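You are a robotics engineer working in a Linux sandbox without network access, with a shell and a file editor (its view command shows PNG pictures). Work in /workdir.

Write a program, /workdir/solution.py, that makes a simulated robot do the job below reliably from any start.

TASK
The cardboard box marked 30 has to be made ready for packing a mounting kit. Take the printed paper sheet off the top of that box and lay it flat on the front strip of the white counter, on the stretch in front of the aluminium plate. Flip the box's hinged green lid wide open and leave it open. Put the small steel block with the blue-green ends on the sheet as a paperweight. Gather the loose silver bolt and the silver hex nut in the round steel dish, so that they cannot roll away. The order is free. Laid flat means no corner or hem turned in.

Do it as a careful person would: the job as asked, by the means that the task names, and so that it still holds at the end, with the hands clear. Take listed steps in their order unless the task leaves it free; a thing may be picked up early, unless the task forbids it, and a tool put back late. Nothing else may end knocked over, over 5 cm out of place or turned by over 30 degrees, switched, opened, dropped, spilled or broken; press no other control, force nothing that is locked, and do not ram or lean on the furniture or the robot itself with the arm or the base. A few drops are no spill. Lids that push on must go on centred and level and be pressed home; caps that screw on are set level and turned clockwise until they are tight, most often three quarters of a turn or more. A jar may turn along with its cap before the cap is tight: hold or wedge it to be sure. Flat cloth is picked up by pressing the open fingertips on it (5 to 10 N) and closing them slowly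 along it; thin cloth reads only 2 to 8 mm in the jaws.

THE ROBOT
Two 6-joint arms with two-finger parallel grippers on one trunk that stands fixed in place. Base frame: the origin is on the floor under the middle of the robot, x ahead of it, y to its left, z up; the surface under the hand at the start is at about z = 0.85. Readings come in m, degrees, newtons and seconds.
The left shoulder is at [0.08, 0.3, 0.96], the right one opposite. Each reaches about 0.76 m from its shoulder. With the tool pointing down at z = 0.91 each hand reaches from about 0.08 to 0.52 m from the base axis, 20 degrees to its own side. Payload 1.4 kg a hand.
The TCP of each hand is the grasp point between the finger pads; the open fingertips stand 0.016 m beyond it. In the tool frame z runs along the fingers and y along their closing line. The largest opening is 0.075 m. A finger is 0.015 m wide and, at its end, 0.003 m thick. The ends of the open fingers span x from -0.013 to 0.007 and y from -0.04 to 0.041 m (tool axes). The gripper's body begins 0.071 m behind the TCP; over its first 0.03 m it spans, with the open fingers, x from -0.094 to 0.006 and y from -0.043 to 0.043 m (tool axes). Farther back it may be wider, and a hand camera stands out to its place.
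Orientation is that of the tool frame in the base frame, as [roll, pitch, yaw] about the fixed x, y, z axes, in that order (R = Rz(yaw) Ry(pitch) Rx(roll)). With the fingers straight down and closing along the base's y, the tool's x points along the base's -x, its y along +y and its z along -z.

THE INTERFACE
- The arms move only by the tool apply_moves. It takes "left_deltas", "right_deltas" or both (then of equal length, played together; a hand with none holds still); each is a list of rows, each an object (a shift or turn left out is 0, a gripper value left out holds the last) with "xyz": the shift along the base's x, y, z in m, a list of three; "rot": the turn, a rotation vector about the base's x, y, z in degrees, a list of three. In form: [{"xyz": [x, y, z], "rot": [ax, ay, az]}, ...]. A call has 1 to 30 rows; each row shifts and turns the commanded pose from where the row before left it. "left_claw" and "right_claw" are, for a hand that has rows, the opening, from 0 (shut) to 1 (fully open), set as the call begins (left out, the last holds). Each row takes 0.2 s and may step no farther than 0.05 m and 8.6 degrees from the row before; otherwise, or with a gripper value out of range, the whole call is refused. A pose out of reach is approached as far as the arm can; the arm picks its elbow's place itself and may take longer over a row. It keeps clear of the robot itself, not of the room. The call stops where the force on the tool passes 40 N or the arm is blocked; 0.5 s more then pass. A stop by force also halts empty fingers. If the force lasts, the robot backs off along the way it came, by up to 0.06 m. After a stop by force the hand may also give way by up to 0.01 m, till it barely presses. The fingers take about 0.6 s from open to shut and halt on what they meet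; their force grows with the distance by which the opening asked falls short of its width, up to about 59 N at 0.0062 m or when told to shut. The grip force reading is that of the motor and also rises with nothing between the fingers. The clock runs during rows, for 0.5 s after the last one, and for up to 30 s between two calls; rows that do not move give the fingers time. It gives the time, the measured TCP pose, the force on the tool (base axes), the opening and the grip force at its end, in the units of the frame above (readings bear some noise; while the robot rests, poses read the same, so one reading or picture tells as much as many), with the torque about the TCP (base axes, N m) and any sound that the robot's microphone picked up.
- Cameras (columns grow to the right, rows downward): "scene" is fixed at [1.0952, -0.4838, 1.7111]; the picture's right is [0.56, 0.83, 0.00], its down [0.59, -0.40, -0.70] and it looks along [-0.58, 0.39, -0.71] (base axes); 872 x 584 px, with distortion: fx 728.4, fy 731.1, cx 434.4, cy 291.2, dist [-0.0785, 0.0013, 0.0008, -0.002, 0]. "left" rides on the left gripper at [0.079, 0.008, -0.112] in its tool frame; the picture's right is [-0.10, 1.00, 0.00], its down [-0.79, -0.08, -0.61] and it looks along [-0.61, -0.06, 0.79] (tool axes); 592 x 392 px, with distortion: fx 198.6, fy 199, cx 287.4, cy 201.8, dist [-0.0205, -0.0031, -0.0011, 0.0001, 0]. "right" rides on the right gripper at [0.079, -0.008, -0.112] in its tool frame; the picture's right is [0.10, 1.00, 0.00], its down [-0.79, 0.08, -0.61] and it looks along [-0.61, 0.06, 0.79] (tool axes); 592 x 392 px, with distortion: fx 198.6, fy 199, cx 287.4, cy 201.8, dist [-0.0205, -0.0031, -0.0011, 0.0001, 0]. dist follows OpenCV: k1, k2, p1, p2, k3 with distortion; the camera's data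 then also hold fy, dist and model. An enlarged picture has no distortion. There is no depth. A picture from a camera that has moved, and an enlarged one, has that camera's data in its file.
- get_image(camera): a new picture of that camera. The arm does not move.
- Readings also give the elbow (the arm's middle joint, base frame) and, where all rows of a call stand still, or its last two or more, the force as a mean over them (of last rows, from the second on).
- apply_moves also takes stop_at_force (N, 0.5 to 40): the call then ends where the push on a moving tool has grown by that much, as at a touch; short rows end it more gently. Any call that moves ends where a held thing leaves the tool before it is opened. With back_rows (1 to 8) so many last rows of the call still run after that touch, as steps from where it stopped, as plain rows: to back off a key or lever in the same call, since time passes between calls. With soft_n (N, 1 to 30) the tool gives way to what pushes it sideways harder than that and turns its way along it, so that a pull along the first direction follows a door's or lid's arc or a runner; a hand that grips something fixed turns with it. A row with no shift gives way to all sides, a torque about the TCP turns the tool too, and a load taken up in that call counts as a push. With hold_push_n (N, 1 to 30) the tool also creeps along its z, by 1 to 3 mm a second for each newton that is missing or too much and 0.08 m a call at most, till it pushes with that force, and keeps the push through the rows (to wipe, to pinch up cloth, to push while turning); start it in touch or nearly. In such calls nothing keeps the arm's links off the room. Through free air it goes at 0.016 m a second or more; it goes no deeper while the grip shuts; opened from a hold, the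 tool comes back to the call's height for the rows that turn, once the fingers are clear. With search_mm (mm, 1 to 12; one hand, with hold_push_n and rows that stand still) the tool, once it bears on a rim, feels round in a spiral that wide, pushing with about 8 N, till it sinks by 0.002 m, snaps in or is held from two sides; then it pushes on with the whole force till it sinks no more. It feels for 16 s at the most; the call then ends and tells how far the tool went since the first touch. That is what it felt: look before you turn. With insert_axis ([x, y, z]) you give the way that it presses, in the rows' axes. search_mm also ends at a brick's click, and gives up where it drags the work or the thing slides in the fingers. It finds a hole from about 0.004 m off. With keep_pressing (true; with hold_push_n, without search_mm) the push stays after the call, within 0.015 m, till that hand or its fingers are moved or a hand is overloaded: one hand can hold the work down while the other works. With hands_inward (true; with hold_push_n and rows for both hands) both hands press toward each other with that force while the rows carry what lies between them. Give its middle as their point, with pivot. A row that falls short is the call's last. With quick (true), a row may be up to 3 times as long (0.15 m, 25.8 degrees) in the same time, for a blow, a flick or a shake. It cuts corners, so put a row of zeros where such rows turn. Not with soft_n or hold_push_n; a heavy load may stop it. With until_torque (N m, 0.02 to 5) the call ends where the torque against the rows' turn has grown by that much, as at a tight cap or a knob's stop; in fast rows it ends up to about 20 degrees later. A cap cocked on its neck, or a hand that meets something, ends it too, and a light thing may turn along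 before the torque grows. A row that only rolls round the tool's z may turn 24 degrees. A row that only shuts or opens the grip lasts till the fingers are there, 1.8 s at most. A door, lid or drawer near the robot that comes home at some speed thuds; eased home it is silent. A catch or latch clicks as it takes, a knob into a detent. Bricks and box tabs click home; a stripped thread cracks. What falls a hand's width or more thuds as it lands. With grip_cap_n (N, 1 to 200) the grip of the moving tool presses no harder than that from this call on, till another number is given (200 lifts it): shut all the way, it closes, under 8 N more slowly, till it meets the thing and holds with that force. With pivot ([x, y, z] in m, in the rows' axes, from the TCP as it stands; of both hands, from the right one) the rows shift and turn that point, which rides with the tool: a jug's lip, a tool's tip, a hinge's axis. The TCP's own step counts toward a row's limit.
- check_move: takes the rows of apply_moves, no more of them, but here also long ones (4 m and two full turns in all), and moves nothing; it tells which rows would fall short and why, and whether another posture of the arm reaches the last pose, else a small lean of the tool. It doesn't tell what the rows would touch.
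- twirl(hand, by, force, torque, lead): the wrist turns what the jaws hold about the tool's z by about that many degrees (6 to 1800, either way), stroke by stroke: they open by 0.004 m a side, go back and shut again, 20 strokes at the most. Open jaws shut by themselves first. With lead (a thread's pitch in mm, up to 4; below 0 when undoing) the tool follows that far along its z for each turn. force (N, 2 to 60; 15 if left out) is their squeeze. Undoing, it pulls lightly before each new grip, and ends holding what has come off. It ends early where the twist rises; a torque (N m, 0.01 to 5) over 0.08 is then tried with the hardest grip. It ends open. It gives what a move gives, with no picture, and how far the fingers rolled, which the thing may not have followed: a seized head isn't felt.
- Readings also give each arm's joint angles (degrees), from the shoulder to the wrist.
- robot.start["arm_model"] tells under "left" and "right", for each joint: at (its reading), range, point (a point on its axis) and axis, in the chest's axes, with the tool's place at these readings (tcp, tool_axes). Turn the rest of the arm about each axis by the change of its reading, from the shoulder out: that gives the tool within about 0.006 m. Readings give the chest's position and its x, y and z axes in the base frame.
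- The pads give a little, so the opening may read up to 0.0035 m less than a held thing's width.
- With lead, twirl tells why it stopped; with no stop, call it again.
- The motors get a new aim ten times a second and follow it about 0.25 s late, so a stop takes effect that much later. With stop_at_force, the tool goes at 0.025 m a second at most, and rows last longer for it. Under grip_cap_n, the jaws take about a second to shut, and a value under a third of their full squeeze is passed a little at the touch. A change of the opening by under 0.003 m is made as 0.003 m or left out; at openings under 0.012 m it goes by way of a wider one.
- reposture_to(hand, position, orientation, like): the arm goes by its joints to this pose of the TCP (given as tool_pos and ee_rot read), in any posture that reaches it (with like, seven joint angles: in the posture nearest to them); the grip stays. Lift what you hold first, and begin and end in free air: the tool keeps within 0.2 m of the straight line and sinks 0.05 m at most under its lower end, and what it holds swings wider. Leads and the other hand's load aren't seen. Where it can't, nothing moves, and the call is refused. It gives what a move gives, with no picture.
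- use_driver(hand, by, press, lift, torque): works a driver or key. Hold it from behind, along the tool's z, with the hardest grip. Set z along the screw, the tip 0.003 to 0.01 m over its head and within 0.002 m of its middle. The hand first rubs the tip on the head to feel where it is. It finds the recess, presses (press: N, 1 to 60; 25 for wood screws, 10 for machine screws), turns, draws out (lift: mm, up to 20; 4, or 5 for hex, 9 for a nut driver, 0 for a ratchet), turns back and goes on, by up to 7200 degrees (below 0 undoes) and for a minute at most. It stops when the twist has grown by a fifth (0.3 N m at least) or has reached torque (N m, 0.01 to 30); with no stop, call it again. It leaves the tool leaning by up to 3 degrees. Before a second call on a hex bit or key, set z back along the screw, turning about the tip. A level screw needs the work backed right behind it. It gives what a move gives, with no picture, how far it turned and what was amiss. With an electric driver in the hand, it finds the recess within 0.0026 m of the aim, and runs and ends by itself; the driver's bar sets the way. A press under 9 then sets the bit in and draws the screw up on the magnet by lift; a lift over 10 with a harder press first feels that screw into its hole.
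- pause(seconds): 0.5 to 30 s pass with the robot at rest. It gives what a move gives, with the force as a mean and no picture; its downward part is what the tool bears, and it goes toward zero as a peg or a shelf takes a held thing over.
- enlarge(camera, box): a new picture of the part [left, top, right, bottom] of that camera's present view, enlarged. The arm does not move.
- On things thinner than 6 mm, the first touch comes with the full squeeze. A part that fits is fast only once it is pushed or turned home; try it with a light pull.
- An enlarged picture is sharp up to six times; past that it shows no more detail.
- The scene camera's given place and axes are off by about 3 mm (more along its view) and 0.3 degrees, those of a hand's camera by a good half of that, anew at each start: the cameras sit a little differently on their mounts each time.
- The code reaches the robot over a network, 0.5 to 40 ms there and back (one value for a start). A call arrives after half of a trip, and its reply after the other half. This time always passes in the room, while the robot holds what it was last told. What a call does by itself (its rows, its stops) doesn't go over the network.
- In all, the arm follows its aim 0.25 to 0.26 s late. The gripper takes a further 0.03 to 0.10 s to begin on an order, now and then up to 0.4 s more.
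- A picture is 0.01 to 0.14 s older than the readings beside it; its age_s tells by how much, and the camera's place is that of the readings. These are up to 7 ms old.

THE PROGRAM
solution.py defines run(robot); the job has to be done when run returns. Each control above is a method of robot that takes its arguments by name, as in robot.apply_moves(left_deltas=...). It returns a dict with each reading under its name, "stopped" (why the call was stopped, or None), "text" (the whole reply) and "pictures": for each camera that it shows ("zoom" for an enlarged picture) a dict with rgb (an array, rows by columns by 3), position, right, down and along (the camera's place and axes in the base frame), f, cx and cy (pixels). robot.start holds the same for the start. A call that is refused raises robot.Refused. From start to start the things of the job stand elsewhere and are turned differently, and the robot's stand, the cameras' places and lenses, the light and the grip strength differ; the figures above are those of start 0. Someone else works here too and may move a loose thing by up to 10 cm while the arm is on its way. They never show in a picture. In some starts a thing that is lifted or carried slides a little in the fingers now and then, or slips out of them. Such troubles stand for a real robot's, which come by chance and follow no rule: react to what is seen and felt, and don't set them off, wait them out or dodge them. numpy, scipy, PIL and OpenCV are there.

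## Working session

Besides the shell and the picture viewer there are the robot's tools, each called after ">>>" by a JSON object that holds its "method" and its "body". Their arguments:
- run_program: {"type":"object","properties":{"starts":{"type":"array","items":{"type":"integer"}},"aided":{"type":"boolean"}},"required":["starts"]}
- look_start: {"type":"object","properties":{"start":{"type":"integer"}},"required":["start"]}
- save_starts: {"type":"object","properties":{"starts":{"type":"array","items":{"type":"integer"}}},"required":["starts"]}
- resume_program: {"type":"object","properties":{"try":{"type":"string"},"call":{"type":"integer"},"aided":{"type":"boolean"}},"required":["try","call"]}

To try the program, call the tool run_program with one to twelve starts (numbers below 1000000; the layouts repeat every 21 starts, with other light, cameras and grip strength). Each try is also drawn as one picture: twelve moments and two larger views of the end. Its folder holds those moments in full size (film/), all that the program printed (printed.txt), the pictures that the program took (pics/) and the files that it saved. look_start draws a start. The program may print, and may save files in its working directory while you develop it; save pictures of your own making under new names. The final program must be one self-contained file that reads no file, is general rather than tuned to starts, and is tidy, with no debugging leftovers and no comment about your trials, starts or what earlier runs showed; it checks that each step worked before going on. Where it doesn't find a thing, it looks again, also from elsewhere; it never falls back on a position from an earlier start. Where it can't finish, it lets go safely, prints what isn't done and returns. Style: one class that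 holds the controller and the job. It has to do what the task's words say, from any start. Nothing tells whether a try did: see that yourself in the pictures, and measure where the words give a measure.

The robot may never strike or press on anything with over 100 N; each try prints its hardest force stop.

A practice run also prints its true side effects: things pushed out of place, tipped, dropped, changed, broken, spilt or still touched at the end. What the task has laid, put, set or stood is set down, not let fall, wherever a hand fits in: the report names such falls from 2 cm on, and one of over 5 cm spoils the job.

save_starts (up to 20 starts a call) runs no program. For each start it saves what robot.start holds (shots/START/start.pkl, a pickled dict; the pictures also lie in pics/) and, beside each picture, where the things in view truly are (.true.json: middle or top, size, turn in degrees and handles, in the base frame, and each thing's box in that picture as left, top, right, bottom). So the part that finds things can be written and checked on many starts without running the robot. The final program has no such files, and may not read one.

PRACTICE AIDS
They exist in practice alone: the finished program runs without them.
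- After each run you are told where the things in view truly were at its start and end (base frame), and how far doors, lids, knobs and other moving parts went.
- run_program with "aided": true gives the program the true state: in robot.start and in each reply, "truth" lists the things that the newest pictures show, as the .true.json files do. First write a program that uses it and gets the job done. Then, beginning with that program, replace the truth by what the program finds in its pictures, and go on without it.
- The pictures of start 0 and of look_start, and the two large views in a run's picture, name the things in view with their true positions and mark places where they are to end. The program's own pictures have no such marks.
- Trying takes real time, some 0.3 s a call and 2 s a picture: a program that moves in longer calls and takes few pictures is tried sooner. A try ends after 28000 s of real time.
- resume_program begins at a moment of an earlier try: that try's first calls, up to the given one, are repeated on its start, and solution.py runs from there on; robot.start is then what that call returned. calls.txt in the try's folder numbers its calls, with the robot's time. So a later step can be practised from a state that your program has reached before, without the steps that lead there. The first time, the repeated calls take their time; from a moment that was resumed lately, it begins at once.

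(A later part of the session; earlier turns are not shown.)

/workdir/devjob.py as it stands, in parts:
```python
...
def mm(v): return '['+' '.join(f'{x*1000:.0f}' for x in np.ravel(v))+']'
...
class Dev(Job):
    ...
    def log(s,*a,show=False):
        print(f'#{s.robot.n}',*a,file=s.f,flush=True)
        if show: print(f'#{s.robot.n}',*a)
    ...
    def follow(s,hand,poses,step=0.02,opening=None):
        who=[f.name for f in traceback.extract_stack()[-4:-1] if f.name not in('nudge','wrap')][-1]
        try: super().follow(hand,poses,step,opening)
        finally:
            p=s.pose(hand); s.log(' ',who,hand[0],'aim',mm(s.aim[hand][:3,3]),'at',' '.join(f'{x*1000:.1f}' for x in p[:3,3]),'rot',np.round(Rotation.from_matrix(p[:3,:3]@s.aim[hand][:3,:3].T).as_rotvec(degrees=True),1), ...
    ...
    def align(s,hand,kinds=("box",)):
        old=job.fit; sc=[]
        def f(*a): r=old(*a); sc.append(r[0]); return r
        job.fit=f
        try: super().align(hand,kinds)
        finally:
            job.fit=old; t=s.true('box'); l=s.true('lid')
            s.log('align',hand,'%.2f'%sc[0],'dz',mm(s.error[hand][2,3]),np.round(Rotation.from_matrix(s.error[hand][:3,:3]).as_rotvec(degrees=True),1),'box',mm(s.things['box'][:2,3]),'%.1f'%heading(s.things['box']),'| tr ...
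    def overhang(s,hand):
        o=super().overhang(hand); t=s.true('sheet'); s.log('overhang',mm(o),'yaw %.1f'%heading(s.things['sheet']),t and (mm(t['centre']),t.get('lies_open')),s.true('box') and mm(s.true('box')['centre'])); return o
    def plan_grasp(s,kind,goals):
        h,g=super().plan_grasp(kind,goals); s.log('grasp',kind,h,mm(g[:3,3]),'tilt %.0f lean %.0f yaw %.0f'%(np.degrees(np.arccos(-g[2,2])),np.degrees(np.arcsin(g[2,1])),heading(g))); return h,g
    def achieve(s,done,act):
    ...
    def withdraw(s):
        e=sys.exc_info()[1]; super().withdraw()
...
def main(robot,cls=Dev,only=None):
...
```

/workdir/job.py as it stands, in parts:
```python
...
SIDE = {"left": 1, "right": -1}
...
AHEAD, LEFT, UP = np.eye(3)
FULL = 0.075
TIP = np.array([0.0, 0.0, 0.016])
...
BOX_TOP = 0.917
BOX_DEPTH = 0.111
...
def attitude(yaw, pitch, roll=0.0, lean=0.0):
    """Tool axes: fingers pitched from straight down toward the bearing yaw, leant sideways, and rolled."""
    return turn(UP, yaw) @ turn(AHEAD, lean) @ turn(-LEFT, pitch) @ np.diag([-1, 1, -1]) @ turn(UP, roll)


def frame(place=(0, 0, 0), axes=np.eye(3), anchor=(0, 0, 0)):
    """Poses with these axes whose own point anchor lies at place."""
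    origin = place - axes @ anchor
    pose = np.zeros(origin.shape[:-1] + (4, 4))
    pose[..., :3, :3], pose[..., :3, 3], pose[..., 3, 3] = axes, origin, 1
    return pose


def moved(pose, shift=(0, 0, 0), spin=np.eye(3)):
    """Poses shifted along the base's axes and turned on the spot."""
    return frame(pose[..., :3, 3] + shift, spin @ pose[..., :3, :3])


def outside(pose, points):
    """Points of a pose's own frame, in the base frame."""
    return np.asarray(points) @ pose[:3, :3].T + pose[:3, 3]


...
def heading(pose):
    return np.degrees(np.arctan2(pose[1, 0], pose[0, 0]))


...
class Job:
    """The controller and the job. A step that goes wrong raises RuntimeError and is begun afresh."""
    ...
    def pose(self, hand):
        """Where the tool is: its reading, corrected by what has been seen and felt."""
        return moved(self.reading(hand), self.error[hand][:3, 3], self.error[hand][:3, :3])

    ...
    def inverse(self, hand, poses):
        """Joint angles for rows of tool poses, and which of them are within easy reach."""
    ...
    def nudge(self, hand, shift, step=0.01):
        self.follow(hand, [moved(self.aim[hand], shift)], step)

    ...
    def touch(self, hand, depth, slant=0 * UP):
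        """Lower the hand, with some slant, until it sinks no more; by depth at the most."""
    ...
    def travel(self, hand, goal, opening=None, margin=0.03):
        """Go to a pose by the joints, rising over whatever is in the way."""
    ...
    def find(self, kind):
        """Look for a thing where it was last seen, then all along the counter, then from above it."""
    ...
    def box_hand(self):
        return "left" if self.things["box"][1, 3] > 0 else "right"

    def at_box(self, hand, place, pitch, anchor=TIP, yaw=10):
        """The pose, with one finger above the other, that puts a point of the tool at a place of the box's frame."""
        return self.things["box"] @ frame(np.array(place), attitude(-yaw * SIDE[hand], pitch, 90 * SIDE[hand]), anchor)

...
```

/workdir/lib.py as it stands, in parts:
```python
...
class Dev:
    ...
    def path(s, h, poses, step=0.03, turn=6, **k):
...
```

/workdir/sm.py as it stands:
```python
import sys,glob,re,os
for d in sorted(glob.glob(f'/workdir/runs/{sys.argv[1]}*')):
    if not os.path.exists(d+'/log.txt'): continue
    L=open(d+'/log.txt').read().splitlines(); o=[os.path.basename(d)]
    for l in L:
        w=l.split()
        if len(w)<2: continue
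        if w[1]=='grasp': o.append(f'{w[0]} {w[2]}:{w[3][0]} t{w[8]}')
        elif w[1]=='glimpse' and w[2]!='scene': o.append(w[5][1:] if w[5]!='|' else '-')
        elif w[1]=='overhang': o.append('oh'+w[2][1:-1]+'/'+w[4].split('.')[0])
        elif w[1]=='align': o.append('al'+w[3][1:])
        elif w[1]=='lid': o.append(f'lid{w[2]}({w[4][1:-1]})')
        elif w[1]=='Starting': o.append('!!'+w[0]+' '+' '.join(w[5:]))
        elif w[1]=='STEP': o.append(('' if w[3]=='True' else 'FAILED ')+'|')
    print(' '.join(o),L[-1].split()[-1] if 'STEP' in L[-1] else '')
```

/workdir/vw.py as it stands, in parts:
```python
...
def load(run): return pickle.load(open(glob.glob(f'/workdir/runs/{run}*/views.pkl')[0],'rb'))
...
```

```bash
cd /workdir && python3 sm.py 024; grep -nE "grasp|glimpse (left|right) nut|pick " runs/024_start16/log.txt | sed 's/  */ /g' | cut -c1-130 | sed -n 5,45p
```

```text
024_start10 #14 bolt:r t31 .82 .81 .54 .51 | #51 nut:l t20 .84 .94 .63 | al.81 oh-3/-1 oh26/-2 oh39/-1 al.64 | al.81 lid0(-0.0) al.80 al.76 lid48(44.9) !!#170 the left hand was stopped (out of reach). al.77 lid165(165.0) | #181 block:l t25 .79 .56 .80 .68 | real=578
024_start16 #14 bolt:r t30 .76 .81 .57 | #49 nut:r t25 .80 .95 .87 .94 .89 .94 .82 .97 .82 .95 .80 .96 .85 .95 !!#115 the fingers do not come down round the nut. #119 nut:r t25 .82 .96 .90 .94 .84 .96 .82 .96 .83 .90 .79 .93 .87 .95 !!#185 the fingers do not come down round the nut. #189 nut:r t25 .87 .94 .84 .96 .87 .95 .83 .96 .84 .96 .87 .95 .82 .96 !!#255 the fingers do not come down round the nut. FAILED | al.76 oh-1/1 oh7/3 oh11/5 oh16/10 oh27/13 oh35/15 al.51 | al.80 lid0(-0.0) al.75 al.80 lid0(-0.0) !!#393 the fingertips did not catch the lid. 
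024_start5 #14 bolt:r t30 .73 .61 .69 .72 .69 .49 | #62 nut:r t30 - !!#65 the nut is not where it was. #73 nut:r t20 .77 .95 .54 | al.77 oh-2/-1 oh2/-11 oh17/-15 oh33/-23 al.60 | al.78 lid0(-0.0) al.76 al.73 lid48(46.6) al.72 lid165(165.0) | #224 block:l t10 .83 .75 | real=704
024_start8 #14 bolt:r t35 .68 .87 .64 .88 .67 .58 .71 .91 .67 .86 .68 .88 .66 .87 !!#84 the fingers do not come down round the bolt. #88 bolt:r t35 .68 .86 .68 .86 .68 .89 .67 .87 .66 .87 .66 .81 .67 .85 !!#162 the fingers do not come down round the bolt. #166 bolt:r t35 .68 .88 .67 .86 .69 .88 .90 .59 .68 .88 .65 .84 .70 .86 !!#240 the fingers do not come down round the bolt. FAILED | #251 nut:r t0 .95 .95 .57 .63 | al.81 oh-1/-0 oh0/2 oh7/5 oh25/7 oh31/8 oh34/8 al.47 | al.80 lid0(-0.0) al.71 al.78 lid0(0.0) !!#426 the fingertips did not catch the lid. 
52:#49 grasp nut right [456 57 867] tilt 25 lean 0 yaw -165
54:#51 pick r aim [456 57 897] at 456.3 56.0 890.5 rot [-0.6 0.7 0. ] op 45.2 F [10 10 2]
55:#52 glimpse right nut 0.04 0.80 [476 64 850] 0 | true ('[462 57 854]', 0.0)
56:#53 pick r aim [471 63 875] at 470.0 66.0 883.9 rot [ 0.6 -0.6 -0.1] op 45.2 F [1 0 2]
61:#58 glimpse right nut 0.04 0.95 [464 59 850] 0 | true ('[462 57 854]', 0.0)
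62:#59 pick r aim [461 57 897] at 459.4 57.1 891.3 rot [-0.5 0.6 0. ] op 45.2 F [10 10 2]
63:#60 glimpse right nut 0.04 0.87 [475 65 850] 0 | true ('[462 57 854]', 0.0)
64:#61 pick r aim [472 63 875] at 471.2 65.7 883.5 rot [ 0.5 -0.6 -0.1] op 45.2 F [2 2 2]
71:#68 glimpse right nut 0.04 0.94 [464 59 850] 0 | true ('[462 57 854]', 0.0)
72:#69 pick r aim [460 55 897] at 459.7 54.4 890.7 rot [-0.6 0.7 -0.1] op 45.2 F [8 8 0]
73:#70 glimpse right nut 0.04 0.89 [473 63 850] 0 | true ('[462 57 854]', 0.0)
74:#71 pick r aim [469 59 875] at 468.5 61.2 883.8 rot [ 0.5 -0.6 -0.1] op 45.2 F [1 0 2]
81:#78 glimpse right nut 0.04 0.94 [465 60 850] 0 | true ('[462 57 854]', 0.0)
82:#79 pick r aim [462 58 897] at 460.7 55.3 885.2 rot [-1.1 1. 0. ] op 45.2 F [6 6 0]
83:#80 glimpse right nut 0.04 0.82 [470 62 850] 0 | true ('[462 57 854]', 0.0)
84:#81 pick r aim [467 60 875] at 466.3 59.6 876.8 rot [ 0. -0.1 -0.1] op 45.2 F [1 1 2]
90:#87 glimpse right nut 0.04 0.97 [464 60 850] 0 | true ('[462 57 854]', 0.0)
91:#88 pick r aim [460 59 897] at 459.4 55.6 886.0 rot [-1.1 1.2 0.1] op 45.2 F [ 0 -2 -1]
92:#89 glimpse right nut 0.04 0.82 [469 63 850] 0 | true ('[462 57 854]', 0.0)
93:#90 pick r aim [465 62 875] at 465.0 60.9 878.6 rot [ 0.1 -0.2 0. ] op 45.2 F [5 5 2]
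99:#96 glimpse right nut 0.04 0.95 [463 61 850] 0 | true ('[462 57 854]', 0.0)
100:#97 pick r aim [458 60 897] at 458.1 56.6 885.4 rot [-1.2 1.2 0. ] op 45.2 F [8 6 0]
101:#98 glimpse right nut 0.04 0.80 [470 64 850] 0 | true ('[462 57 854]', 0.0)
102:#99 pick r aim [465 63 875] at 465.9 63.4 881.7 rot [ 0.4 -0.4 0. ] op 45.2 F [6 7 2]
108:#105 glimpse right nut 0.04 0.96 [463 61 850] 0 | true ('[462 57 854]', 0.0)
109:#106 pick r aim [458 60 897] at 458.2 57.2 886.5 rot [-1. 1. 0.1] op 45.2 F [10 9 1]
110:#107 glimpse right nut 0.04 0.85 [472 64 850] 0 | true ('[462 57 854]', 0.0)
111:#108 pick r aim [467 63 875] at 467.0 63.7 881.6 rot [ 0.3 -0.4 -0.1] op 45.2 F [1 0 3]
118:#115 glimpse right nut 0.04 0.95 [464 60 850] 0 | true ('[462 57 854]', 0.0)
124:#119 grasp nut right [456 57 867] tilt 25 lean 0 yaw -165
126:#121 pick r aim [456 57 897] at 455.8 56.1 888.7 rot [-0.8 0.9 0.3] op 45.2 F [7 7 1]
127:#122 glimpse right nut 0.04 0.82 [475 64 850] 0 | true ('[462 57 854]', 0.0)
128:#123 pick r aim [470 63 875] at 469.0 65.0 881.7 rot [ 0.4 -0.3 0.1] op 45.2 F [-4 -4 1]
133:#128 glimpse right nut 0.04 0.96 [465 59 850] 0 | true ('[462 57 854]', 0.0)
134:#129 pick r aim [462 56 897] at 460.6 55.9 889.0 rot [-0.6 0.6 0.1] op 45.2 F [10 9 2]
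135:#130 glimpse right nut 0.04 0.90 [475 63 850] 0 | true ('[462 57 854]', 0.0)
136:#131 pick r aim [472 60 875] at 471.9 62.0 881.7 rot [ 0.5 -0.7 -0.1] op 45.2 F [-2 -2 1]
142:#137 glimpse right nut 0.04 0.94 [464 59 850] 0 | true ('[462 57 854]', 0.0)
143:#138 pick r aim [460 57 897] at 460.4 54.3 888.1 rot [-0.7 0.6 0.2] op 45.2 F [8 7 1]
144:#139 glimpse right nut 0.04 0.84 [471 64 850] 0 | true ('[462 57 854]', 0.0)
145:#140 pick r aim [467 62 875] at 467.3 60.8 882.1 rot [ 0.4 -0.6 0.1] op 45.2 F [1 0 1]
```

```bash
cd /workdir && awk '/align/{f=1} f' runs/024_start8/log.txt | head -84 | sed 's/  */ /g; s/ op [0-9.]*//' | cut -c1-130
```

```text
#293 align right 0.81 dz [6] [-0. -0.6 0. ] box [702 -107] -0.4 | true ('[696 -105]', 0.0) -0.0
#294 overhang [-1] yaw -0.2 ('[695 -105 918]', 1.0) [696 -105 886]
#295 settle r aim [652 -114 922] at 651.5 -112.1 928.2 rot [-0.2 -0.7 -0.3] F [-9 -3 -1]
#296 settle r aim [653 -117 914] at 653.2 -114.7 925.5 rot [-0.1 -0.9 -0.4] F [-7 -3 0]
#297 settle r aim [651 -116 910] at 652.6 -115.0 921.4 rot [-0.1 -0.9 -0.4] F [-1 0 2]
#298 touch r aim [650 -116 906] at 651.6 -115.2 916.1 rot [-0.1 -0.8 -0.4] F [3 2 2]
#299 touch r aim [649 -116 902] at 650.3 -115.8 911.2 rot [-0.1 -0.7 -0.4] F [1 1 1]
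#300 touch r aim [648 -116 898] at 649.9 -115.1 908.2 rot [-0.1 -0.8 -0.4] F [1 0 2]
#301 touch r aim [647 -116 894] at 651.5 -114.5 907.0 rot [ 0.2 -1.6 -0.4] F [4 2 2]
#302 touch r aim [646 -116 890] at 652.4 -114.0 906.0 rot [ 0.4 -2.1 -0.4] F [2 1 2]
#303 touch r aim [645 -116 886] at 654.1 -114.1 905.3 rot [ 0.6 -2.8 -0.5] F [5 3 3]
#304 slide_sheet r aim [639 -116 886] at 653.2 -113.4 904.4 rot [ 0.6 -4.1 -0.4] F [6 2 2]
#305 slide_sheet r aim [633 -116 886] at 648.3 -113.9 904.1 rot [ 0.5 -4.2 -0.6] F [5 2 0]
#306 slide_sheet r aim [627 -116 886] at 642.4 -114.2 904.1 rot [ 0.5 -4.2 -0.7] F [5 2 2]
#307 slide_sheet r aim [621 -116 886] at 635.4 -113.9 904.4 rot [ 0.5 -4. -0.6] F [5 2 2]
#308 slide_sheet r aim [615 -116 886] at 629.9 -113.5 904.4 rot [ 0.5 -4.1 -0.5] F [7 2 4]
#309 slide_sheet r aim [609 -116 886] at 623.7 -113.5 904.3 rot [ 0.4 -3.8 -0.4] F [5 2 0]
#310 slide_sheet r aim [618 -114 907] at 618.5 -115.3 910.3 rot [-0.8 -0.3 0. ] F [-8 -5 -1]
#311 slide_sheet r aim [618 -114 942] at 617.1 -115.6 932.6 rot [-1.3 0.9 0. ] F [-2 -1 -3]
#312 slide_sheet r aim [608 -114 944] at 610.6 -115.8 941.2 rot [-0.8 0.4 -0.1] F [6 3 1]
#313 overhang [0] yaw 2.5 ('[693 -104 918]', 1.0) [696 -105 886]
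#314 settle r aim [652 -126 922] at 651.3 -125.5 928.1 rot [-0.1 -0.5 -0.3] F [-10 -4 -1]
#315 settle r aim [653 -127 914] at 652.5 -125.8 923.5 rot [-0.2 -0.4 -0.3] F [-2 0 1]
#316 touch r aim [652 -127 910] at 652.6 -125.8 921.6 rot [-0.1 -0.7 -0.3] F [2 1 2]
#317 touch r aim [651 -127 906] at 652.0 -126.2 917.2 rot [-0.1 -0.6 -0.3] F [3 1 3]
#318 touch r aim [650 -127 902] at 651.3 -126.3 913.0 rot [-0.1 -0.5 -0.3] F [1 1 2]
#319 touch r aim [649 -127 898] at 650.3 -126.8 908.4 rot [-0.2 -0.5 -0.3] F [0 0 1]
#320 touch r aim [648 -127 894] at 651.2 -126.0 906.9 rot [ 0.1 -1.1 -0.3] F [3 2 2]
#321 touch r aim [647 -127 890] at 652.4 -125.1 906.2 rot [ 0.3 -1.6 -0.3] F [1 0 2]
#322 touch r aim [646 -127 886] at 653.9 -124.4 905.2 rot [ 0.5 -2.5 -0.3] F [1 0 2]
#323 slide_sheet r aim [640 -127 886] at 653.8 -124.4 904.4 rot [ 0.4 -3.7 -0.3] F [6 2 2]
#324 slide_sheet r aim [634 -127 886] at 648.6 -125.5 904.5 rot [ 0.4 -3.9 -0.5] F [6 2 1]
#325 slide_sheet r aim [628 -127 886] at 642.8 -126.1 904.6 rot [ 0.3 -3.9 -0.5] F [6 2 3]
#326 slide_sheet r aim [622 -127 886] at 635.8 -126.1 904.5 rot [ 0.3 -3.8 -0.4] F [ 6 2 -1]
#327 slide_sheet r aim [616 -127 886] at 629.8 -126.3 904.4 rot [ 0.3 -3.8 -0.5] F [ 3 1 -1]
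#328 slide_sheet r aim [610 -127 886] at 623.4 -126.2 904.2 rot [ 0.3 -3.7 -0.4] F [4 1 0]
#329 slide_sheet r aim [618 -126 907] at 618.2 -128.5 907.7 rot [-0.8 -0.1 -0.1] F [-4 0 -1]
#330 slide_sheet r aim [618 -126 942] at 618.4 -128.6 932.4 rot [-1.2 0.9 -0.1] F [ 0 -1 -3]
#331 slide_sheet r aim [608 -126 944] at 610.8 -129.2 942.9 rot [-0.8 0.3 -0.2] F [7 2 0]
#332 overhang [7] yaw 5.6 ('[687 -104 918]', 1.0) [695 -105 886]
#333 settle r aim [652 -144 922] at 651.3 -143.5 929.8 rot [-0.2 -0.5 -0.3] F [-9 -2 -2]
#334 settle r aim [653 -145 912] at 653.6 -143.7 924.1 rot [-0.1 -0.7 -0.3] F [1 0 2]
#335 settle r aim [650 -145 909] at 651.3 -144.5 918.2 rot [-0.2 -0.4 -0.3] F [0 1 1]
#336 settle r aim [651 -145 914] at 651.1 -144.5 917.9 rot [-0.3 -0.2 -0.3] F [-7 -3 0]
#337 settle r aim [652 -144 918] at 652.8 -144.0 922.7 rot [-0.2 -0.4 -0.3] F [-5 -2 0]
#338 touch r aim [651 -144 914] at 652.7 -143.9 922.8 rot [-0.2 -0.5 -0.3] F [3 1 1]
#339 touch r aim [650 -144 910] at 651.7 -144.1 918.6 rot [-0.2 -0.4 -0.3] F [-3 -1 2]
#340 touch r aim [649 -144 906] at 650.0 -144.6 913.2 rot [-0.3 -0.2 -0.3] F [-1 -1 1]
#341 touch r aim [648 -144 902] at 649.6 -144.7 909.8 rot [-0.3 -0.3 -0.3] F [2 1 2]
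#342 touch r aim [647 -144 898] at 649.1 -144.5 907.6 rot [-0.2 -0.5 -0.3] F [4 2 1]
#343 touch r aim [646 -144 894] at 650.4 -143.6 906.5 rot [-0. -1.1 -0.2] F [2 1 1]
#344 touch r aim [645 -144 890] at 652.4 -143.0 905.8 rot [ 0.4 -2.1 -0.3] F [3 1 2]
#345 touch r aim [644 -144 886] at 653.6 -142.8 904.9 rot [ 0.5 -2.9 -0.4] F [4 2 2]
#346 slide_sheet r aim [638 -144 886] at 652.0 -143.7 904.3 rot [ 0.2 -3.8 -0.4] F [5 2 3]
#347 slide_sheet r aim [632 -144 886] at 646.3 -144.5 904.2 rot [ 0.2 -3.9 -0.6] F [6 1 2]
#348 slide_sheet r aim [626 -144 886] at 641.2 -145.3 904.0 rot [ 0.1 -3.9 -0.6] F [6 1 2]
#349 slide_sheet r aim [620 -144 886] at 634.4 -144.6 904.2 rot [ 0.1 -3.8 -0.7] F [4 2 0]
#350 slide_sheet r aim [614 -144 886] at 628.9 -145.2 904.2 rot [ 0.2 -3.9 -0.6] F [5 0 1]
#351 slide_sheet r aim [608 -144 886] at 623.2 -145.1 904.2 rot [ 0.1 -3.7 -0.6] F [4 2 3]
#352 slide_sheet r aim [617 -145 907] at 617.4 -147.3 907.5 rot [-0.8 -0.1 -0.2] F [-3 -1 -2]
#353 slide_sheet r aim [617 -145 942] at 617.3 -146.8 934.7 rot [-1. 0.8 -0.1] F [-1 0 -3]
#354 slide_sheet r aim [608 -144 944] at 610.8 -145.8 942.2 rot [-0.7 0.4 -0.1] F [6 2 0]
#355 overhang [25] yaw 7.4 ('[670 -106 918]', 1.0) [695 -105 886]
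#356 settle r aim [652 -150 922] at 650.9 -150.4 928.6 rot [-0.2 -0.5 -0.3] F [-8 -4 0]
#357 settle r aim [653 -150 914] at 652.5 -150.0 923.2 rot [-0.2 -0.4 -0.3] F [-2 0 1]
#358 touch r aim [652 -150 910] at 652.8 -149.9 921.2 rot [-0.1 -0.6 -0.3] F [0 1 2]
#359 touch r aim [651 -150 906] at 652.2 -149.6 916.9 rot [-0.2 -0.6 -0.3] F [0 0 2]
#360 touch r aim [650 -150 902] at 651.4 -149.7 912.3 rot [-0.2 -0.5 -0.3] F [-1 0 2]
#361 touch r aim [649 -150 898] at 650.0 -150.0 907.4 rot [-0.2 -0.4 -0.3] F [-1 0 1]
#362 touch r aim [648 -150 894] at 651.1 -150.0 906.6 rot [-0. -1. -0.3] F [ 1 -1 2]
#363 touch r aim [647 -150 890] at 652.9 -149.1 905.7 rot [ 0.2 -1.9 -0.4] F [0 0 2]
#364 slide_sheet r aim [641 -150 890] at 653.1 -148.7 905.1 rot [ 0.2 -3.2 -0.4] F [6 1 3]
#365 slide_sheet r aim [635 -150 890] at 648.1 -150.0 904.8 rot [ 0.1 -3.3 -0.5] F [6 2 3]
#366 slide_sheet r aim [629 -150 890] at 642.1 -150.8 904.8 rot [ 0. -3.3 -0.6] F [6 2 2]
#367 slide_sheet r aim [637 -150 909] at 636.8 -153.3 907.7 rot [-0.7 -0.1 -0.3] F [-2 -1 -1]
#368 slide_sheet r aim [637 -150 944] at 636.8 -152.4 934.7 rot [-1.1 0.9 -0.2] F [ 6 2 -1]
#369 slide_sheet r aim [608 -150 944] at 609.3 -150.8 940.9 rot [-0.5 0.8 0.2] F [7 2 1]
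#370 overhang [31] yaw 8.0 ('[663 -108 918]', 1.0) [695 -105 886]
#371 settle r aim [652 -153 922] at 651.1 -153.4 928.4 rot [-0.2 -0.4 -0.3] F [-12 -4 -1]
#372 settle r aim [653 -152 914] at 652.8 -152.6 923.5 rot [-0.3 -0.3 -0.3] F [-2 0 2]
#373 settle r aim [651 -152 912] at 653.0 -150.9 923.5 rot [-0.1 -0.7 -0.2] F [5 2 1]
#374 settle r aim [650 -154 910] at 651.1 -153.7 916.8 rot [-0.3 -0.2 -0.3] F [5 3 2]
#375 settle r aim [651 -152 916] at 649.9 -153.3 916.8 rot [-0.4 0.2 -0.3] F [-6 -3 0]
#376 settle r aim [653 -152 922] at 653.4 -152.2 926.5 rot [-0.3 -0.3 -0.3] F [-11 -4 -1]
```

```bash
cd /workdir
cat > exp.py <<'E'
from devjob import *
import devjob
class Exp(Dev):
    plan=[]
    def stroke(s,hand,roll,pitch,opening,depth,length,extra,lane=0):
        front=-BOX_DEPTH/2
        pad=TIP+(opening/2*SIDE[hand]*LEFT if roll else 0.005*AHEAD)
        def above(d,h): return s.things['box']@frame(np.array([front+d,lane,h]),attitude(-10*SIDE[hand]*(roll>0),pitch,roll*SIDE[hand]),pad)
        s.travel(hand,above(0,0.05),opening)
        a=s.overhang(hand); ya=heading(s.things['sheet'])
        s.follow(hand,[above(depth,0.04),above(depth,0.018)],0.015)
        back=-s.things['box'][:3,0]
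        s.touch(hand,0.04,0.25*back)
        if extra: s.nudge(hand,extra*(0.25*back-UP),0.004)
        x0=outside(s.pose(hand),pad)[0]
        for _ in range(14):
            if (x0-outside(s.pose(hand),pad)[0])*np.sign(length)>abs(length)-0.002: break
            s.nudge(hand,0.006*back*np.sign(length),0.003)
        x1=outside(s.pose(hand),pad)[0]; d=(s.pose(hand)-s.aim[hand])[2,3]; tilt=np.degrees(np.arccos(-s.pose(hand)[2,2]))
        s.follow(hand, [moved(s.aim[hand], (s.pose(hand) - s.aim[hand])[:3, 3] * 0.6 + 0.01 * UP)], 0.01)
        s.nudge(hand,0.035*UP); s.follow(hand,[above(0,0.05)])
        b=s.overhang(hand)
        s.log('STROKE',roll,pitch,opening,extra,'len',mm(x0-x1),'gain',mm(b-a),'now',mm(b),'dyaw %.1f'%(heading(s.things['sheet'])-ya),'press',mm(d),'tilt %.0f'%tilt,show=True)
        return b
    def run(s):
        s.withdraw(); s.bench=s.things['sheet']=s.find('box'); s.find('sheet')
        hand=s.box_hand()
        s.travel(hand,s.at_box(hand,[-0.085,0,0.06],42,TIP + FULL / 2 * SIDE[hand] * LEFT),FULL); s.align(hand,['box','sheet'])
        o=0
        for roll,pitch,opening,depth,extra in s.plan:
            o=s.stroke(hand,roll,pitch,opening,depth,0.02,extra)
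            if o>0.02: o=s.stroke(hand,0,40,0.06,0.03,-o,0.008)
E
cat > solution.py <<'E'
import sys; sys.path.insert(0,'/workdir')
import devjob,job,exp
exp.Exp.plan=[(0,40,0.06,0.05,0),(0,40,0.06,0.05,0.01),(90,48,0.075,0.038,0),(90,42,0.075,0.044,0.01)]
def run(robot): devjob.main(robot,exp.Exp)
E
grep -n "#28[6-9]\|#29[0-2]" runs/024_start8/log.txt | cut -c1-120
```

```text
293:#286 glimpse scene block 0.19 0.60 [524 138 850] 64 | true ('[520 132 859]', -116.0)
294:#287 glimpse scene block 0.19  | true ('[520 132 859]', -116.0)
295:#288 glimpse scene block 0.19 0.62 [524 137 850] 60 | true ('[520 132 859]', -116.0)
296:#289 glimpse scene block 0.015 0.80 [524 138 850] 64 | true ('[520 132 859]', -116.0)
297:#290 glimpse scene block 0.015 0.79 [525 138 850] 64 | true ('[520 132 859]', -116.0)
298:#291   travel r aim [577 -107 964] at 575.3 -107.3 967.0 rot [ 0.2  0.2 -0.2] op 75.1 F [-5 -3 -1]
299:#292   slide_sheet r aim [607 -106 944] at 604.1 -106.8 947.0 rot [-0.4  0.2 -0.4] op 75.1 F [-8 -4 -1]
```

>>> {"method": "resume_program", "body": {"try": "024_start8", "call": 290, "aided": true}}

```text
start 8: the program crashed; ended at 350 s after 12 calls; force stops 0; side effects: none; picture: runs/025_start8/film.png
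truly, at the start (base frame, m): printed paper sheet middle [0.695, -0.105, 0.918], its own corners [[0.641, -0.022, 0.918], [0.642, -0.187, 0.92], [0.749, -0.187, 0.918], [0.748, -0.022, 0.919]], 100% lying open; counter front strip top [0.455, -0.08, 0.85], turned -90.0 degrees; white cardboard box lid middle [0.691, -0.105, 0.916], turned to -0.0 degrees (shut 0.0, open 165.0); small sample block middle [0.52, 0.132, 0.859], turned -116.0 degrees; bolt middle [0.585, -0.433, 0.859], turned 29.0 degrees; parts dish top [0.42, -0.46, 0.864], turned 45.0 degrees; nut middle [0.494, -0.178, 0.854], turned -44.0 degrees; steel parts dish middle [0.42, -0.46, 0.871], turned 45.0 degrees; dark laptop menu key middle [0.712, 0.316, 0.868], slid to -0.0 (shut 0.0, open 0.002); dark laptop alt key middle [0.713, 0.298, 0.868], slid to -0.0 (shut 0.0, open 0.002); dark laptop fn key middle [0.712, 0.334, 0.868], slid to -0.0 (shut 0.0, open 0.002); dark laptop ctrl key middle [0.711, 0.354, 0.868], slid to -0.0 (shut 0.0, open 0.002); dark laptop network plug middle [0.705, 0.394, 0.86], turned 2.0 degrees; dark laptop space key middle [0.715, 0.238, 0.868], slid to -0.0 (shut 0.0, open 0.002); dark laptop Z key middle [0.731, 0.317, 0.868], slid to -0.0 (shut 0.0, open 0.002); dark laptop X key middle [0.732, 0.299, 0.868], slid to -0.0 (shut 0.0, open 0.002)
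truly, at the end (base frame, m): printed paper sheet middle [0.695, -0.105, 0.918], its own corners [[0.641, -0.022, 0.918], [0.642, -0.187, 0.92], [0.749, -0.187, 0.918], [0.748, -0.022, 0.919]], 100% lying open; counter front strip top [0.455, -0.08, 0.85], turned -90.0 degrees; white cardboard box lid middle [0.691, -0.105, 0.916], turned to -0.0 degrees (shut 0.0, open 165.0); small sample block middle [0.52, 0.132, 0.859], turned -116.0 degrees; bolt middle [0.585, -0.433, 0.859], turned 29.0 degrees; parts dish top [0.42, -0.46, 0.864], turned 45.0 degrees; nut middle [0.42, -0.46, 0.868], turned -99.0 degrees; large guide block middle [0.696, -0.105, 0.876], turned -88.0 degrees; white cardboard box middle [0.696, -0.105, 0.886], turned -90.0 degrees; dark laptop right key middle [0.721, 0.088, 0.868], slid to -0.0 (shut 0.0, open 0.002); dark laptop end key middle [0.74, 0.089, 0.868], slid to -0.0 (shut 0.0, open 0.002); dark laptop down key middle [0.72, 0.106, 0.868], slid to -0.0 (shut 0.0, open 0.002); dark laptop pgdn key middle [0.758, 0.089, 0.868], slid to -0.0 (shut 0.0, open 0.002); brass round connector middle [0.849, -0.195, 0.863], turned 1.0 degrees; dark laptop up key middle [0.72, 0.124, 0.868], slid to -0.0 (shut 0.0, open 0.002); suction tool middle [0.72, -0.342, 1.026], turned 87.0 degrees
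truly, parts that move: white cardboard box lid turns from 0 (shut) to 165 (open) degrees: -0 at the start, -0 to -0 on the way, -0 at the end; dark laptop menu key slides from 0 (shut) to 2 (open) mm: -0 at the start, -0 to -0 on the way, -0 at the end; dark laptop alt key slides from 0 (shut) to 2 (open) mm: -0 at the start, -0 to -0 on the way, -0 at the end; dark laptop fn key slides from 0 (shut) to 2 (open) mm: -0 at the start, -0 to -0 on the way, -0 at the end; dark laptop ctrl key slides from 0 (shut) to 2 (open) mm: -0 at the start, -0 to -0 on the way, -0 at the end; dark laptop space key slides from 0 (shut) to 2 (open) mm: -0 at the start, -0 to -0 on the way, -0 at the end; dark laptop Z key slides from 0 (shut) to 2 (open) mm: -0 at the start, -0 to -0 on the way, -0 at the end; dark laptop X key slides from 0 (shut) to 2 (open) mm: -0 at the start, -0 to -0 on the way, -0 at the end
Traceback (most recent call last):
  File "solution.py", line 4, in run
    def run(robot): devjob.main(robot,exp.Exp)
                    ~~~~~~~~~~~^^^^^^^^^^^^^^^
  File "/workdir/devjob.py", line 82, in main
    try: d.run()
         ~~~~~^^
  File "/workdir/exp.py", line 31, in run
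    o=s.stroke(hand,roll,pitch,opening,depth,0.02,extra)
  File "/workdir/exp.py", line 9, in stroke
    s.travel(hand,above(0,0.05),opening)
    ~~~~~~~~^^^^^^^^^^^^^^^^^^^^^^^^^^^^
  File "/workdir/job.py", line 478, in travel
    self.follow(hand, [*moved(path, np.outer(ndimage.maximum_filter1d(lifts, 3), UP)), goal], 0.04, opening)
    ~~~~~~~~~~~^^^^^^^^^^^^^^^^^^^^^^^^^^^^^^^^^^^^^^^^^^^^^^^^^^^^^^^^^^^^^^^^^^^^^^^^^^^^^^^^^^^^^^^^^^^^^
  File "/workdir/devjob.py", line 36, in follow
    try: super().follow(hand,poses,step,opening)
         ~~~~~~~~~~~~~~^^^^^^^^^^^^^^^^^^^^^^^^^
  File "/workdir/job.py", line 404, in follow
    raise RuntimeError(f"the {hand} hand was stopped ({reply['stopped'] or 'out of reach'})")
RuntimeError: the right hand was stopped (out of reach)
```

```bash
cd /workdir && tail -4 runs/025_start8/log.txt | cut -c1-150; tail -3 runs/025_start8/calls.txt | cut -c1-600; python3 - <<'E'
import pickle,numpy as np
from types import SimpleNamespace as NS
from job import *
st=pickle.load(open('tmp/start8.pkl','rb'))
j=Job(NS(start=st)); print(st['arm_model']['right']['range'])
box=frame([0.702,-0.107,BOX_TOP]); j.things['box']=box
hand='right'
a=j.at_box(hand,[-0.085,0,0.06],42,TIP + FULL / 2 * SIDE[hand] * LEFT)
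for p in (40,50,60):
  for d in (0,0.05):
    b=box@frame(np.array([-0.0555+d,0,0.05-d]),attitude(0,p,0),TIP)
    print(p,d,j.inverse(hand,np.array([a,b])))
E
```

```text
#7 glimpse scene sheet 0.03 0.83 [701 -98 918] 1; 0.45 [674 -95 851] 1 | true ('[695 -105 918]', None)
#8   travel r aim [577 -106 964] at 575.1 -107.6 964.2 rot [ 0.7  0.3 -0.5] op 75.1 F [1 0 0]
#9 align right 0.82 dz [6] [-0.1 -0.5  0. ] box [702 -105] -0.1 | true ('[696 -105]', 0.0) -0.0
#11   travel r aim [602 -115 938] at 602.4 -115.3 938.2 rot [0. 0. 0.] op 60.0 F [-4 -2  1]
300 337.8 s enlarge
301 348.0 s apply_moves
302 349.7 s apply_moves
[[-148.0, 173.0], [-88.0, 118.0], [0.0, 0.0], [2.0, 175.0], [-88.0, 88.0], [2.0, 178.0], [-118.0, 118.0]]
40 0 (array([[ 27.63521131,  31.20617739,  82.13818302,  26.01633676,
        101.6921968 , -76.70893786],
       [ 20.99270391,  61.95332142,  32.        ,  65.32693951,
        103.29722919,  16.33163906]]), array([ True, False]))
40 0.05 (array([[ 27.63521131,  31.20617739,  82.13818302,  26.01633676,
        101.6921968 , -76.70893786],
       [ 19.23419687,  74.46433747,  32.        ,  77.29012856,
        102.18542195,  14.86716124]]), array([ True, False]))
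50 0 (array([[ 27.63521131,  31.20617739,  82.13818302,  26.01633676,
        101.6921968 , -76.70893786],
       [ 22.1119887 ,  45.03327001,  53.90110128,  33.23017917,
        106.75627114,  14.63338   ]]), array([ True,  True]))
50 0.05 (array([[ 27.63521131,  31.20617739,  82.13818302,  26.01633676,
        101.6921968 , -76.70893786],
       [ 20.18454057,  62.85922996,  32.46666029,  36.46786843,
        105.32348875,  13.29182531]]), array([ True,  True]))
60 0 (array([[ 27.63521131,  31.20617739,  82.13818302,  26.01633676,
        101.6921968 , -76.70893786],
       [ 23.18993634,  36.75922313,  75.12713217,  10.24355042,
        109.93624673,  12.08664613]]), array([ True,  True]))
60 0.05 (array([[ 27.63521131,  31.20617739,  82.13818302,  26.01633676,
        101.6921968 , -76.70893786],
       [ 21.08735431,  50.90130604,  62.22857833,   8.61586635,
        108.15199843,  10.90980345]]), array([ True,  True]))
```

```bash
cd /workdir && sed -i 's/s.stroke(hand,0,40,0.06,0.03,-o,0.008)/s.stroke(hand,0,58,0.06,0.015,-o,0.008)/' exp.py && sed -i 's/^exp.Exp.plan=.*/exp.Exp.plan=[(0,58,0.06,0.045,0),(0,58,0.06,0.045,0.01),(90,48,0.075,0.038,0),(90,42,0.075,0.044,0.01)]/' solution.py
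```

```text
(no output)
```

>>> {"method": "resume_program", "body": {"try": "024_start8", "call": 290}}

```text
start 8: the program ran to its end; ended at 454 s after 109 calls; force stops 0; side effects: none; picture: runs/026_start8/film.png
truly, at the start (base frame, m): printed paper sheet middle [0.695, -0.105, 0.918], its own corners [[0.641, -0.022, 0.918], [0.642, -0.187, 0.92], [0.749, -0.187, 0.918], [0.748, -0.022, 0.919]], 100% lying open; counter front strip top [0.455, -0.08, 0.85], turned -90.0 degrees; white cardboard box lid middle [0.691, -0.105, 0.916], turned to -0.0 degrees (shut 0.0, open 165.0); small sample block middle [0.52, 0.132, 0.859], turned -116.0 degrees; bolt middle [0.585, -0.433, 0.859], turned 29.0 degrees; parts dish top [0.42, -0.46, 0.864], turned 45.0 degrees; nut middle [0.494, -0.178, 0.854], turned -44.0 degrees; steel parts dish middle [0.42, -0.46, 0.871], turned 45.0 degrees; dark laptop menu key middle [0.712, 0.316, 0.868], slid to -0.0 (shut 0.0, open 0.002); dark laptop alt key middle [0.713, 0.298, 0.868], slid to -0.0 (shut 0.0, open 0.002); dark laptop fn key middle [0.712, 0.334, 0.868], slid to -0.0 (shut 0.0, open 0.002); dark laptop ctrl key middle [0.711, 0.354, 0.868], slid to -0.0 (shut 0.0, open 0.002); dark laptop network plug middle [0.705, 0.394, 0.86], turned 2.0 degrees; dark laptop space key middle [0.715, 0.238, 0.868], slid to -0.0 (shut 0.0, open 0.002); dark laptop Z key middle [0.731, 0.317, 0.868], slid to -0.0 (shut 0.0, open 0.002); dark laptop X key middle [0.732, 0.299, 0.868], slid to -0.0 (shut 0.0, open 0.002)
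truly, at the end (base frame, m): printed paper sheet middle [0.678, -0.116, 0.918], its own corners [[0.662, -0.018, 0.918], [0.596, -0.169, 0.92], [0.694, -0.213, 0.918], [0.76, -0.062, 0.919]], 100% lying open; counter front strip top [0.455, -0.08, 0.85], turned -90.0 degrees; white cardboard box lid middle [0.691, -0.105, 0.916], turned to -0.0 degrees (shut 0.0, open 165.0); small sample block middle [0.52, 0.132, 0.859], turned -116.0 degrees; bolt middle [0.585, -0.433, 0.859], turned 29.0 degrees; parts dish top [0.42, -0.46, 0.864], turned 45.0 degrees; nut middle [0.42, -0.46, 0.868], turned -99.0 degrees; white cardboard box middle [0.695, -0.105, 0.886], turned -90.0 degrees; dark laptop right key middle [0.721, 0.088, 0.868], slid to -0.0 (shut 0.0, open 0.002); dark laptop end key middle [0.74, 0.089, 0.868], slid to -0.0 (shut 0.0, open 0.002); dark laptop down key middle [0.72, 0.106, 0.868], slid to -0.0 (shut 0.0, open 0.002); dark laptop pgdn key middle [0.758, 0.089, 0.868], slid to -0.0 (shut 0.0, open 0.002); brass round connector middle [0.849, -0.195, 0.863], turned 1.0 degrees; dark laptop up key middle [0.72, 0.124, 0.868], slid to -0.0 (shut 0.0, open 0.002); suction tool middle [0.72, -0.342, 1.026], turned 87.0 degrees; dark laptop pgup key middle [0.777, 0.09, 0.868], slid to -0.0 (shut 0.0, open 0.002)
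truly, parts that move: white cardboard box lid turns from 0 (shut) to 165 (open) degrees: -0 at the start, -0 to -0 on the way, -0 at the end; dark laptop menu key slides from 0 (shut) to 2 (open) mm: -0 at the start, -0 to -0 on the way, -0 at the end; dark laptop alt key slides from 0 (shut) to 2 (open) mm: -0 at the start, -0 to -0 on the way, -0 at the end; dark laptop fn key slides from 0 (shut) to 2 (open) mm: -0 at the start, -0 to -0 on the way, -0 at the end; dark laptop ctrl key slides from 0 (shut) to 2 (open) mm: -0 at the start, -0 to -0 on the way, -0 at the end; dark laptop space key slides from 0 (shut) to 2 (open) mm: -0 at the start, -0 to -0 on the way, -0 at the end; dark laptop Z key slides from 0 (shut) to 2 (open) mm: -0 at the start, -0 to -0 on the way, -0 at the end; dark laptop X key slides from 0 (shut) to 2 (open) mm: -0 at the start, -0 to -0 on the way, -0 at the end
#27 STROKE 0 58 0.06 0 len [20] gain [7] now [-3] dyaw -9.2 press [13] tilt 61
#45 STROKE 0 58 0.06 0.01 len [21] gain [19] now [15] dyaw -4.0 press [22] tilt 63
#65 STROKE 90 48 0.075 0 len [18] gain [12] now [37] dyaw -6.7 press [16] tilt 52
#88 STROKE 0 58 0.06 0.008 len [-36] gain [-38] now [-14] dyaw 1.0 press [23] tilt 62
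#108 STROKE 90 42 0.075 0.01 len [20] gain [14] now [12] dyaw -5.0 press [21] tilt 47
```

```bash
cd /workdir && cat > exp.py <<'E'
from devjob import *
import devjob
class Exp(Dev):
    plan=[]
    def lookpose(s,hand):
        s.travel(hand,s.at_box(hand,[-0.0555,0,0.045],42,TIP + FULL / 2 * SIDE[hand] * LEFT),FULL)
    def stroke(s,hand,pitch,opening,depth,length,extra,twist=0):
        front=-BOX_DEPTH/2
        def above(d,h): return s.things['box']@frame(np.array([front+d,0,h]),attitude(-10*SIDE[hand],pitch),TIP)
        a=s.overhang(hand); ya=heading(s.things['sheet'])
        s.travel(hand,above(depth,0.04),opening)
        s.follow(hand,[above(depth,0.012)],0.015)
        back=-s.things['box'][:3,0]
        s.touch(hand,0.04,0.25*back)
        if extra: s.nudge(hand,extra*(0.25*back-UP),0.004)
        x0=outside(s.pose(hand),TIP)[0]
        for _ in range(14):
            if (x0-outside(s.pose(hand),TIP)[0])*np.sign(length)>abs(length)-0.002: break
            s.nudge(hand,0.006*back*np.sign(length),0.003)
        x1=outside(s.pose(hand),TIP)[0]; d=(s.pose(hand)-s.aim[hand])[2,3]; tilt=np.degrees(np.arccos(-s.pose(hand)[2,2]))
        s.follow(hand, [moved(s.aim[hand], (s.pose(hand) - s.aim[hand])[:3, 3] * 0.6 + 0.01 * UP)], 0.01)
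        s.nudge(hand,0.035*UP); s.lookpose(hand)
        b=s.overhang(hand)
        s.log('STROKE',pitch,opening,extra,'len',mm(x0-x1),'gain',mm(b-a),'now',mm(b),'dyaw %.1f'%(heading(s.things['sheet'])-ya),'press',mm(d),'tilt %.0f'%tilt,show=True)
        return b
    def run(s):
        s.withdraw(); s.bench=s.things['sheet']=s.find('box'); s.find('sheet')
        hand=s.box_hand()
        s.lookpose(hand); s.align(hand,['box','sheet'])
        o=0
        for pitch,opening,extra in s.plan:
            o=s.stroke(hand,pitch,opening,0.06,0.036,extra)
            o=s.stroke(hand,pitch,opening,0.022,-o,extra)
E
sed -i 's/^exp.Exp.plan=.*/exp.Exp.plan=[(60,0.075,0.015),(60,0.05,0.015)]/' solution.py
for s in 5 16; do grep -m1 -B3 "slide_sheet" runs/024_start$s/log.txt | cut -c1-60; done
python3 - <<'E'
import pickle,numpy as np
from types import SimpleNamespace as NS
from job import *
st=pickle.load(open('tmp/start8.pkl','rb'))
j=Job(NS(start=st))
for bx,by in ((.706,-.105),(.706,.045),(.706,.195),(.646,.045)):
  box=frame([bx,by,BOX_TOP]); j.things['box']=box; hand=j.box_hand()
  for p in (55,60):
    b=[box@frame(np.array([-0.0555+.06,0,h]),attitude(-10*SIDE[hand],p,0),TIP) for h in (-0.03,0.04)]
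    q,ok=j.inverse(hand,np.array(b)); print(bx,by,p,q[:,2].round(),ok)
E
```

```text
#108 glimpse scene block 0.015 0.76 [388 461 850] 44 | true 
#109 glimpse scene block 0.015 0.77 [388 462 850] 48 | true 
#110   travel l aim [574 196 964] at 570.6 198.2 964.5 rot [
#111   slide_sheet l aim [604 196 944] at 600.5 195.6 945.4 
#263 glimpse scene block 0.19  | true ('[404 205 859]', 131.
#264 glimpse scene block 0.015 0.74 [402 207 850] 132 | true
#265   travel l aim [571 103 964] at 567.6 104.8 965.3 rot [
#266   slide_sheet l aim [601 103 944] at 596.2 104.3 945.8 
0.706 -0.105 55 [52. 33.] [ True  True]
0.706 -0.105 60 [63. 51.] [ True  True]
0.706 0.045 55 [32. 32.] [False False]
0.706 0.045 60 [49. 32.] [ True False]
0.706 0.195 55 [64. 51.] [ True  True]
0.706 0.195 60 [73. 63.] [ True  True]
0.646 0.045 55 [69. 57.] [ True  True]
0.646 0.045 60 [77. 68.] [ True  True]
```

>>> {"method": "resume_program", "body": {"try": "024_start8", "call": 290}}

```text
start 8: the program crashed; ended at 370 s after 30 calls; force stops 0; side effects: none; picture: runs/027_start8/film.png
truly, at the start (base frame, m): printed paper sheet middle [0.695, -0.105, 0.918], its own corners [[0.641, -0.022, 0.918], [0.642, -0.187, 0.92], [0.749, -0.187, 0.918], [0.748, -0.022, 0.919]], 100% lying open; counter front strip top [0.455, -0.08, 0.85], turned -90.0 degrees; white cardboard box lid middle [0.691, -0.105, 0.916], turned to -0.0 degrees (shut 0.0, open 165.0); small sample block middle [0.52, 0.132, 0.859], turned -116.0 degrees; bolt middle [0.585, -0.433, 0.859], turned 29.0 degrees; parts dish top [0.42, -0.46, 0.864], turned 45.0 degrees; nut middle [0.494, -0.178, 0.854], turned -44.0 degrees; steel parts dish middle [0.42, -0.46, 0.871], turned 45.0 degrees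; dark laptop menu key middle [0.712, 0.316, 0.868], slid to -0.0 (shut 0.0, open 0.002); dark laptop alt key middle [0.713, 0.298, 0.868], slid to -0.0 (shut 0.0, open 0.002); dark laptop fn key middle [0.712, 0.334, 0.868], slid to -0.0 (shut 0.0, open 0.002); dark laptop ctrl key middle [0.711, 0.354, 0.868], slid to -0.0 (shut 0.0, open 0.002); dark laptop network plug middle [0.705, 0.394, 0.86], turned 2.0 degrees; dark laptop space key middle [0.715, 0.238, 0.868], slid to -0.0 (shut 0.0, open 0.002); dark laptop Z key middle [0.731, 0.317, 0.868], slid to -0.0 (shut 0.0, open 0.002); dark laptop X key middle [0.732, 0.299, 0.868], slid to -0.0 (shut 0.0, open 0.002)
truly, at the end (base frame, m): printed paper sheet middle [0.582, -0.119, 0.85], its own corners [[0.527, -0.038, 0.85], [0.53, -0.203, 0.852], [0.637, -0.201, 0.85], [0.634, -0.036, 0.851]], 100% lying open; counter front strip top [0.455, -0.08, 0.85], turned -90.0 degrees; white cardboard box lid middle [0.691, -0.105, 0.916], turned to -0.0 degrees (shut 0.0, open 165.0); small sample block middle [0.52, 0.132, 0.859], turned -116.0 degrees; bolt middle [0.585, -0.433, 0.859], turned 29.0 degrees; parts dish top [0.42, -0.46, 0.864], turned 45.0 degrees; nut middle [0.42, -0.46, 0.868], turned -99.0 degrees; white cardboard box middle [0.695, -0.105, 0.886], turned -90.0 degrees; dark laptop right key middle [0.721, 0.088, 0.868], slid to -0.0 (shut 0.0, open 0.002); dark laptop end key middle [0.74, 0.089, 0.868], slid to -0.0 (shut 0.0, open 0.002); dark laptop down key middle [0.72, 0.106, 0.868], slid to -0.0 (shut 0.0, open 0.002); dark laptop pgdn key middle [0.758, 0.089, 0.868], slid to -0.0 (shut 0.0, open 0.002); brass round connector middle [0.849, -0.195, 0.863], turned 1.0 degrees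; dark laptop up key middle [0.72, 0.124, 0.868], slid to -0.0 (shut 0.0, open 0.002); dark laptop pgup key middle [0.777, 0.09, 0.868], slid to -0.0 (shut 0.0, open 0.002); suction tool middle [0.72, -0.342, 1.026], turned 87.0 degrees
truly, parts that move: white cardboard box lid turns from 0 (shut) to 165 (open) degrees: -0 at the start, -0 to -0 on the way, -0 at the end; dark laptop menu key slides from 0 (shut) to 2 (open) mm: -0 at the start, -0 to -0 on the way, -0 at the end; dark laptop alt key slides from 0 (shut) to 2 (open) mm: -0 at the start, -0 to -0 on the way, -0 at the end; dark laptop fn key slides from 0 (shut) to 2 (open) mm: -0 at the start, -0 to -0 on the way, -0 at the end; dark laptop ctrl key slides from 0 (shut) to 2 (open) mm: -0 at the start, -0 to -0 on the way, -0 at the end; dark laptop space key slides from 0 (shut) to 2 (open) mm: -0 at the start, -0 to -0 on the way, -0 at the end; dark laptop Z key slides from 0 (shut) to 2 (open) mm: -0 at the start, -0 to -0 on the way, -0 at the end; dark laptop X key slides from 0 (shut) to 2 (open) mm: -0 at the start, -0 to -0 on the way, -0 at the end
Traceback (most recent call last):
  File "solution.py", line 4, in run
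    def run(robot): devjob.main(robot,exp.Exp)
                    ~~~~~~~~~~~^^^^^^^^^^^^^^^
  File "/workdir/devjob.py", line 82, in main
    try: d.run()
         ~~~~~^^
  File "/workdir/exp.py", line 32, in run
    o=s.stroke(hand,pitch,opening,0.06,0.036,extra)
  File "/workdir/exp.py", line 23, in stroke
    b=s.overhang(hand)
  File "/workdir/devjob.py", line 57, in overhang
    o=super().overhang(hand); t=s.true('sheet'); s.log('overhang',mm(o),'yaw %.1f'%heading(s.things['sheet']),t and (mm(t['centre']),t.get('lies_open')),s.true('box') and mm(s.true('box')['centre'])); return o
  File "/workdir/job.py", line 787, in overhang
    raise RuntimeError("the sheet is not where it was")
RuntimeError: the sheet is not where it was
```

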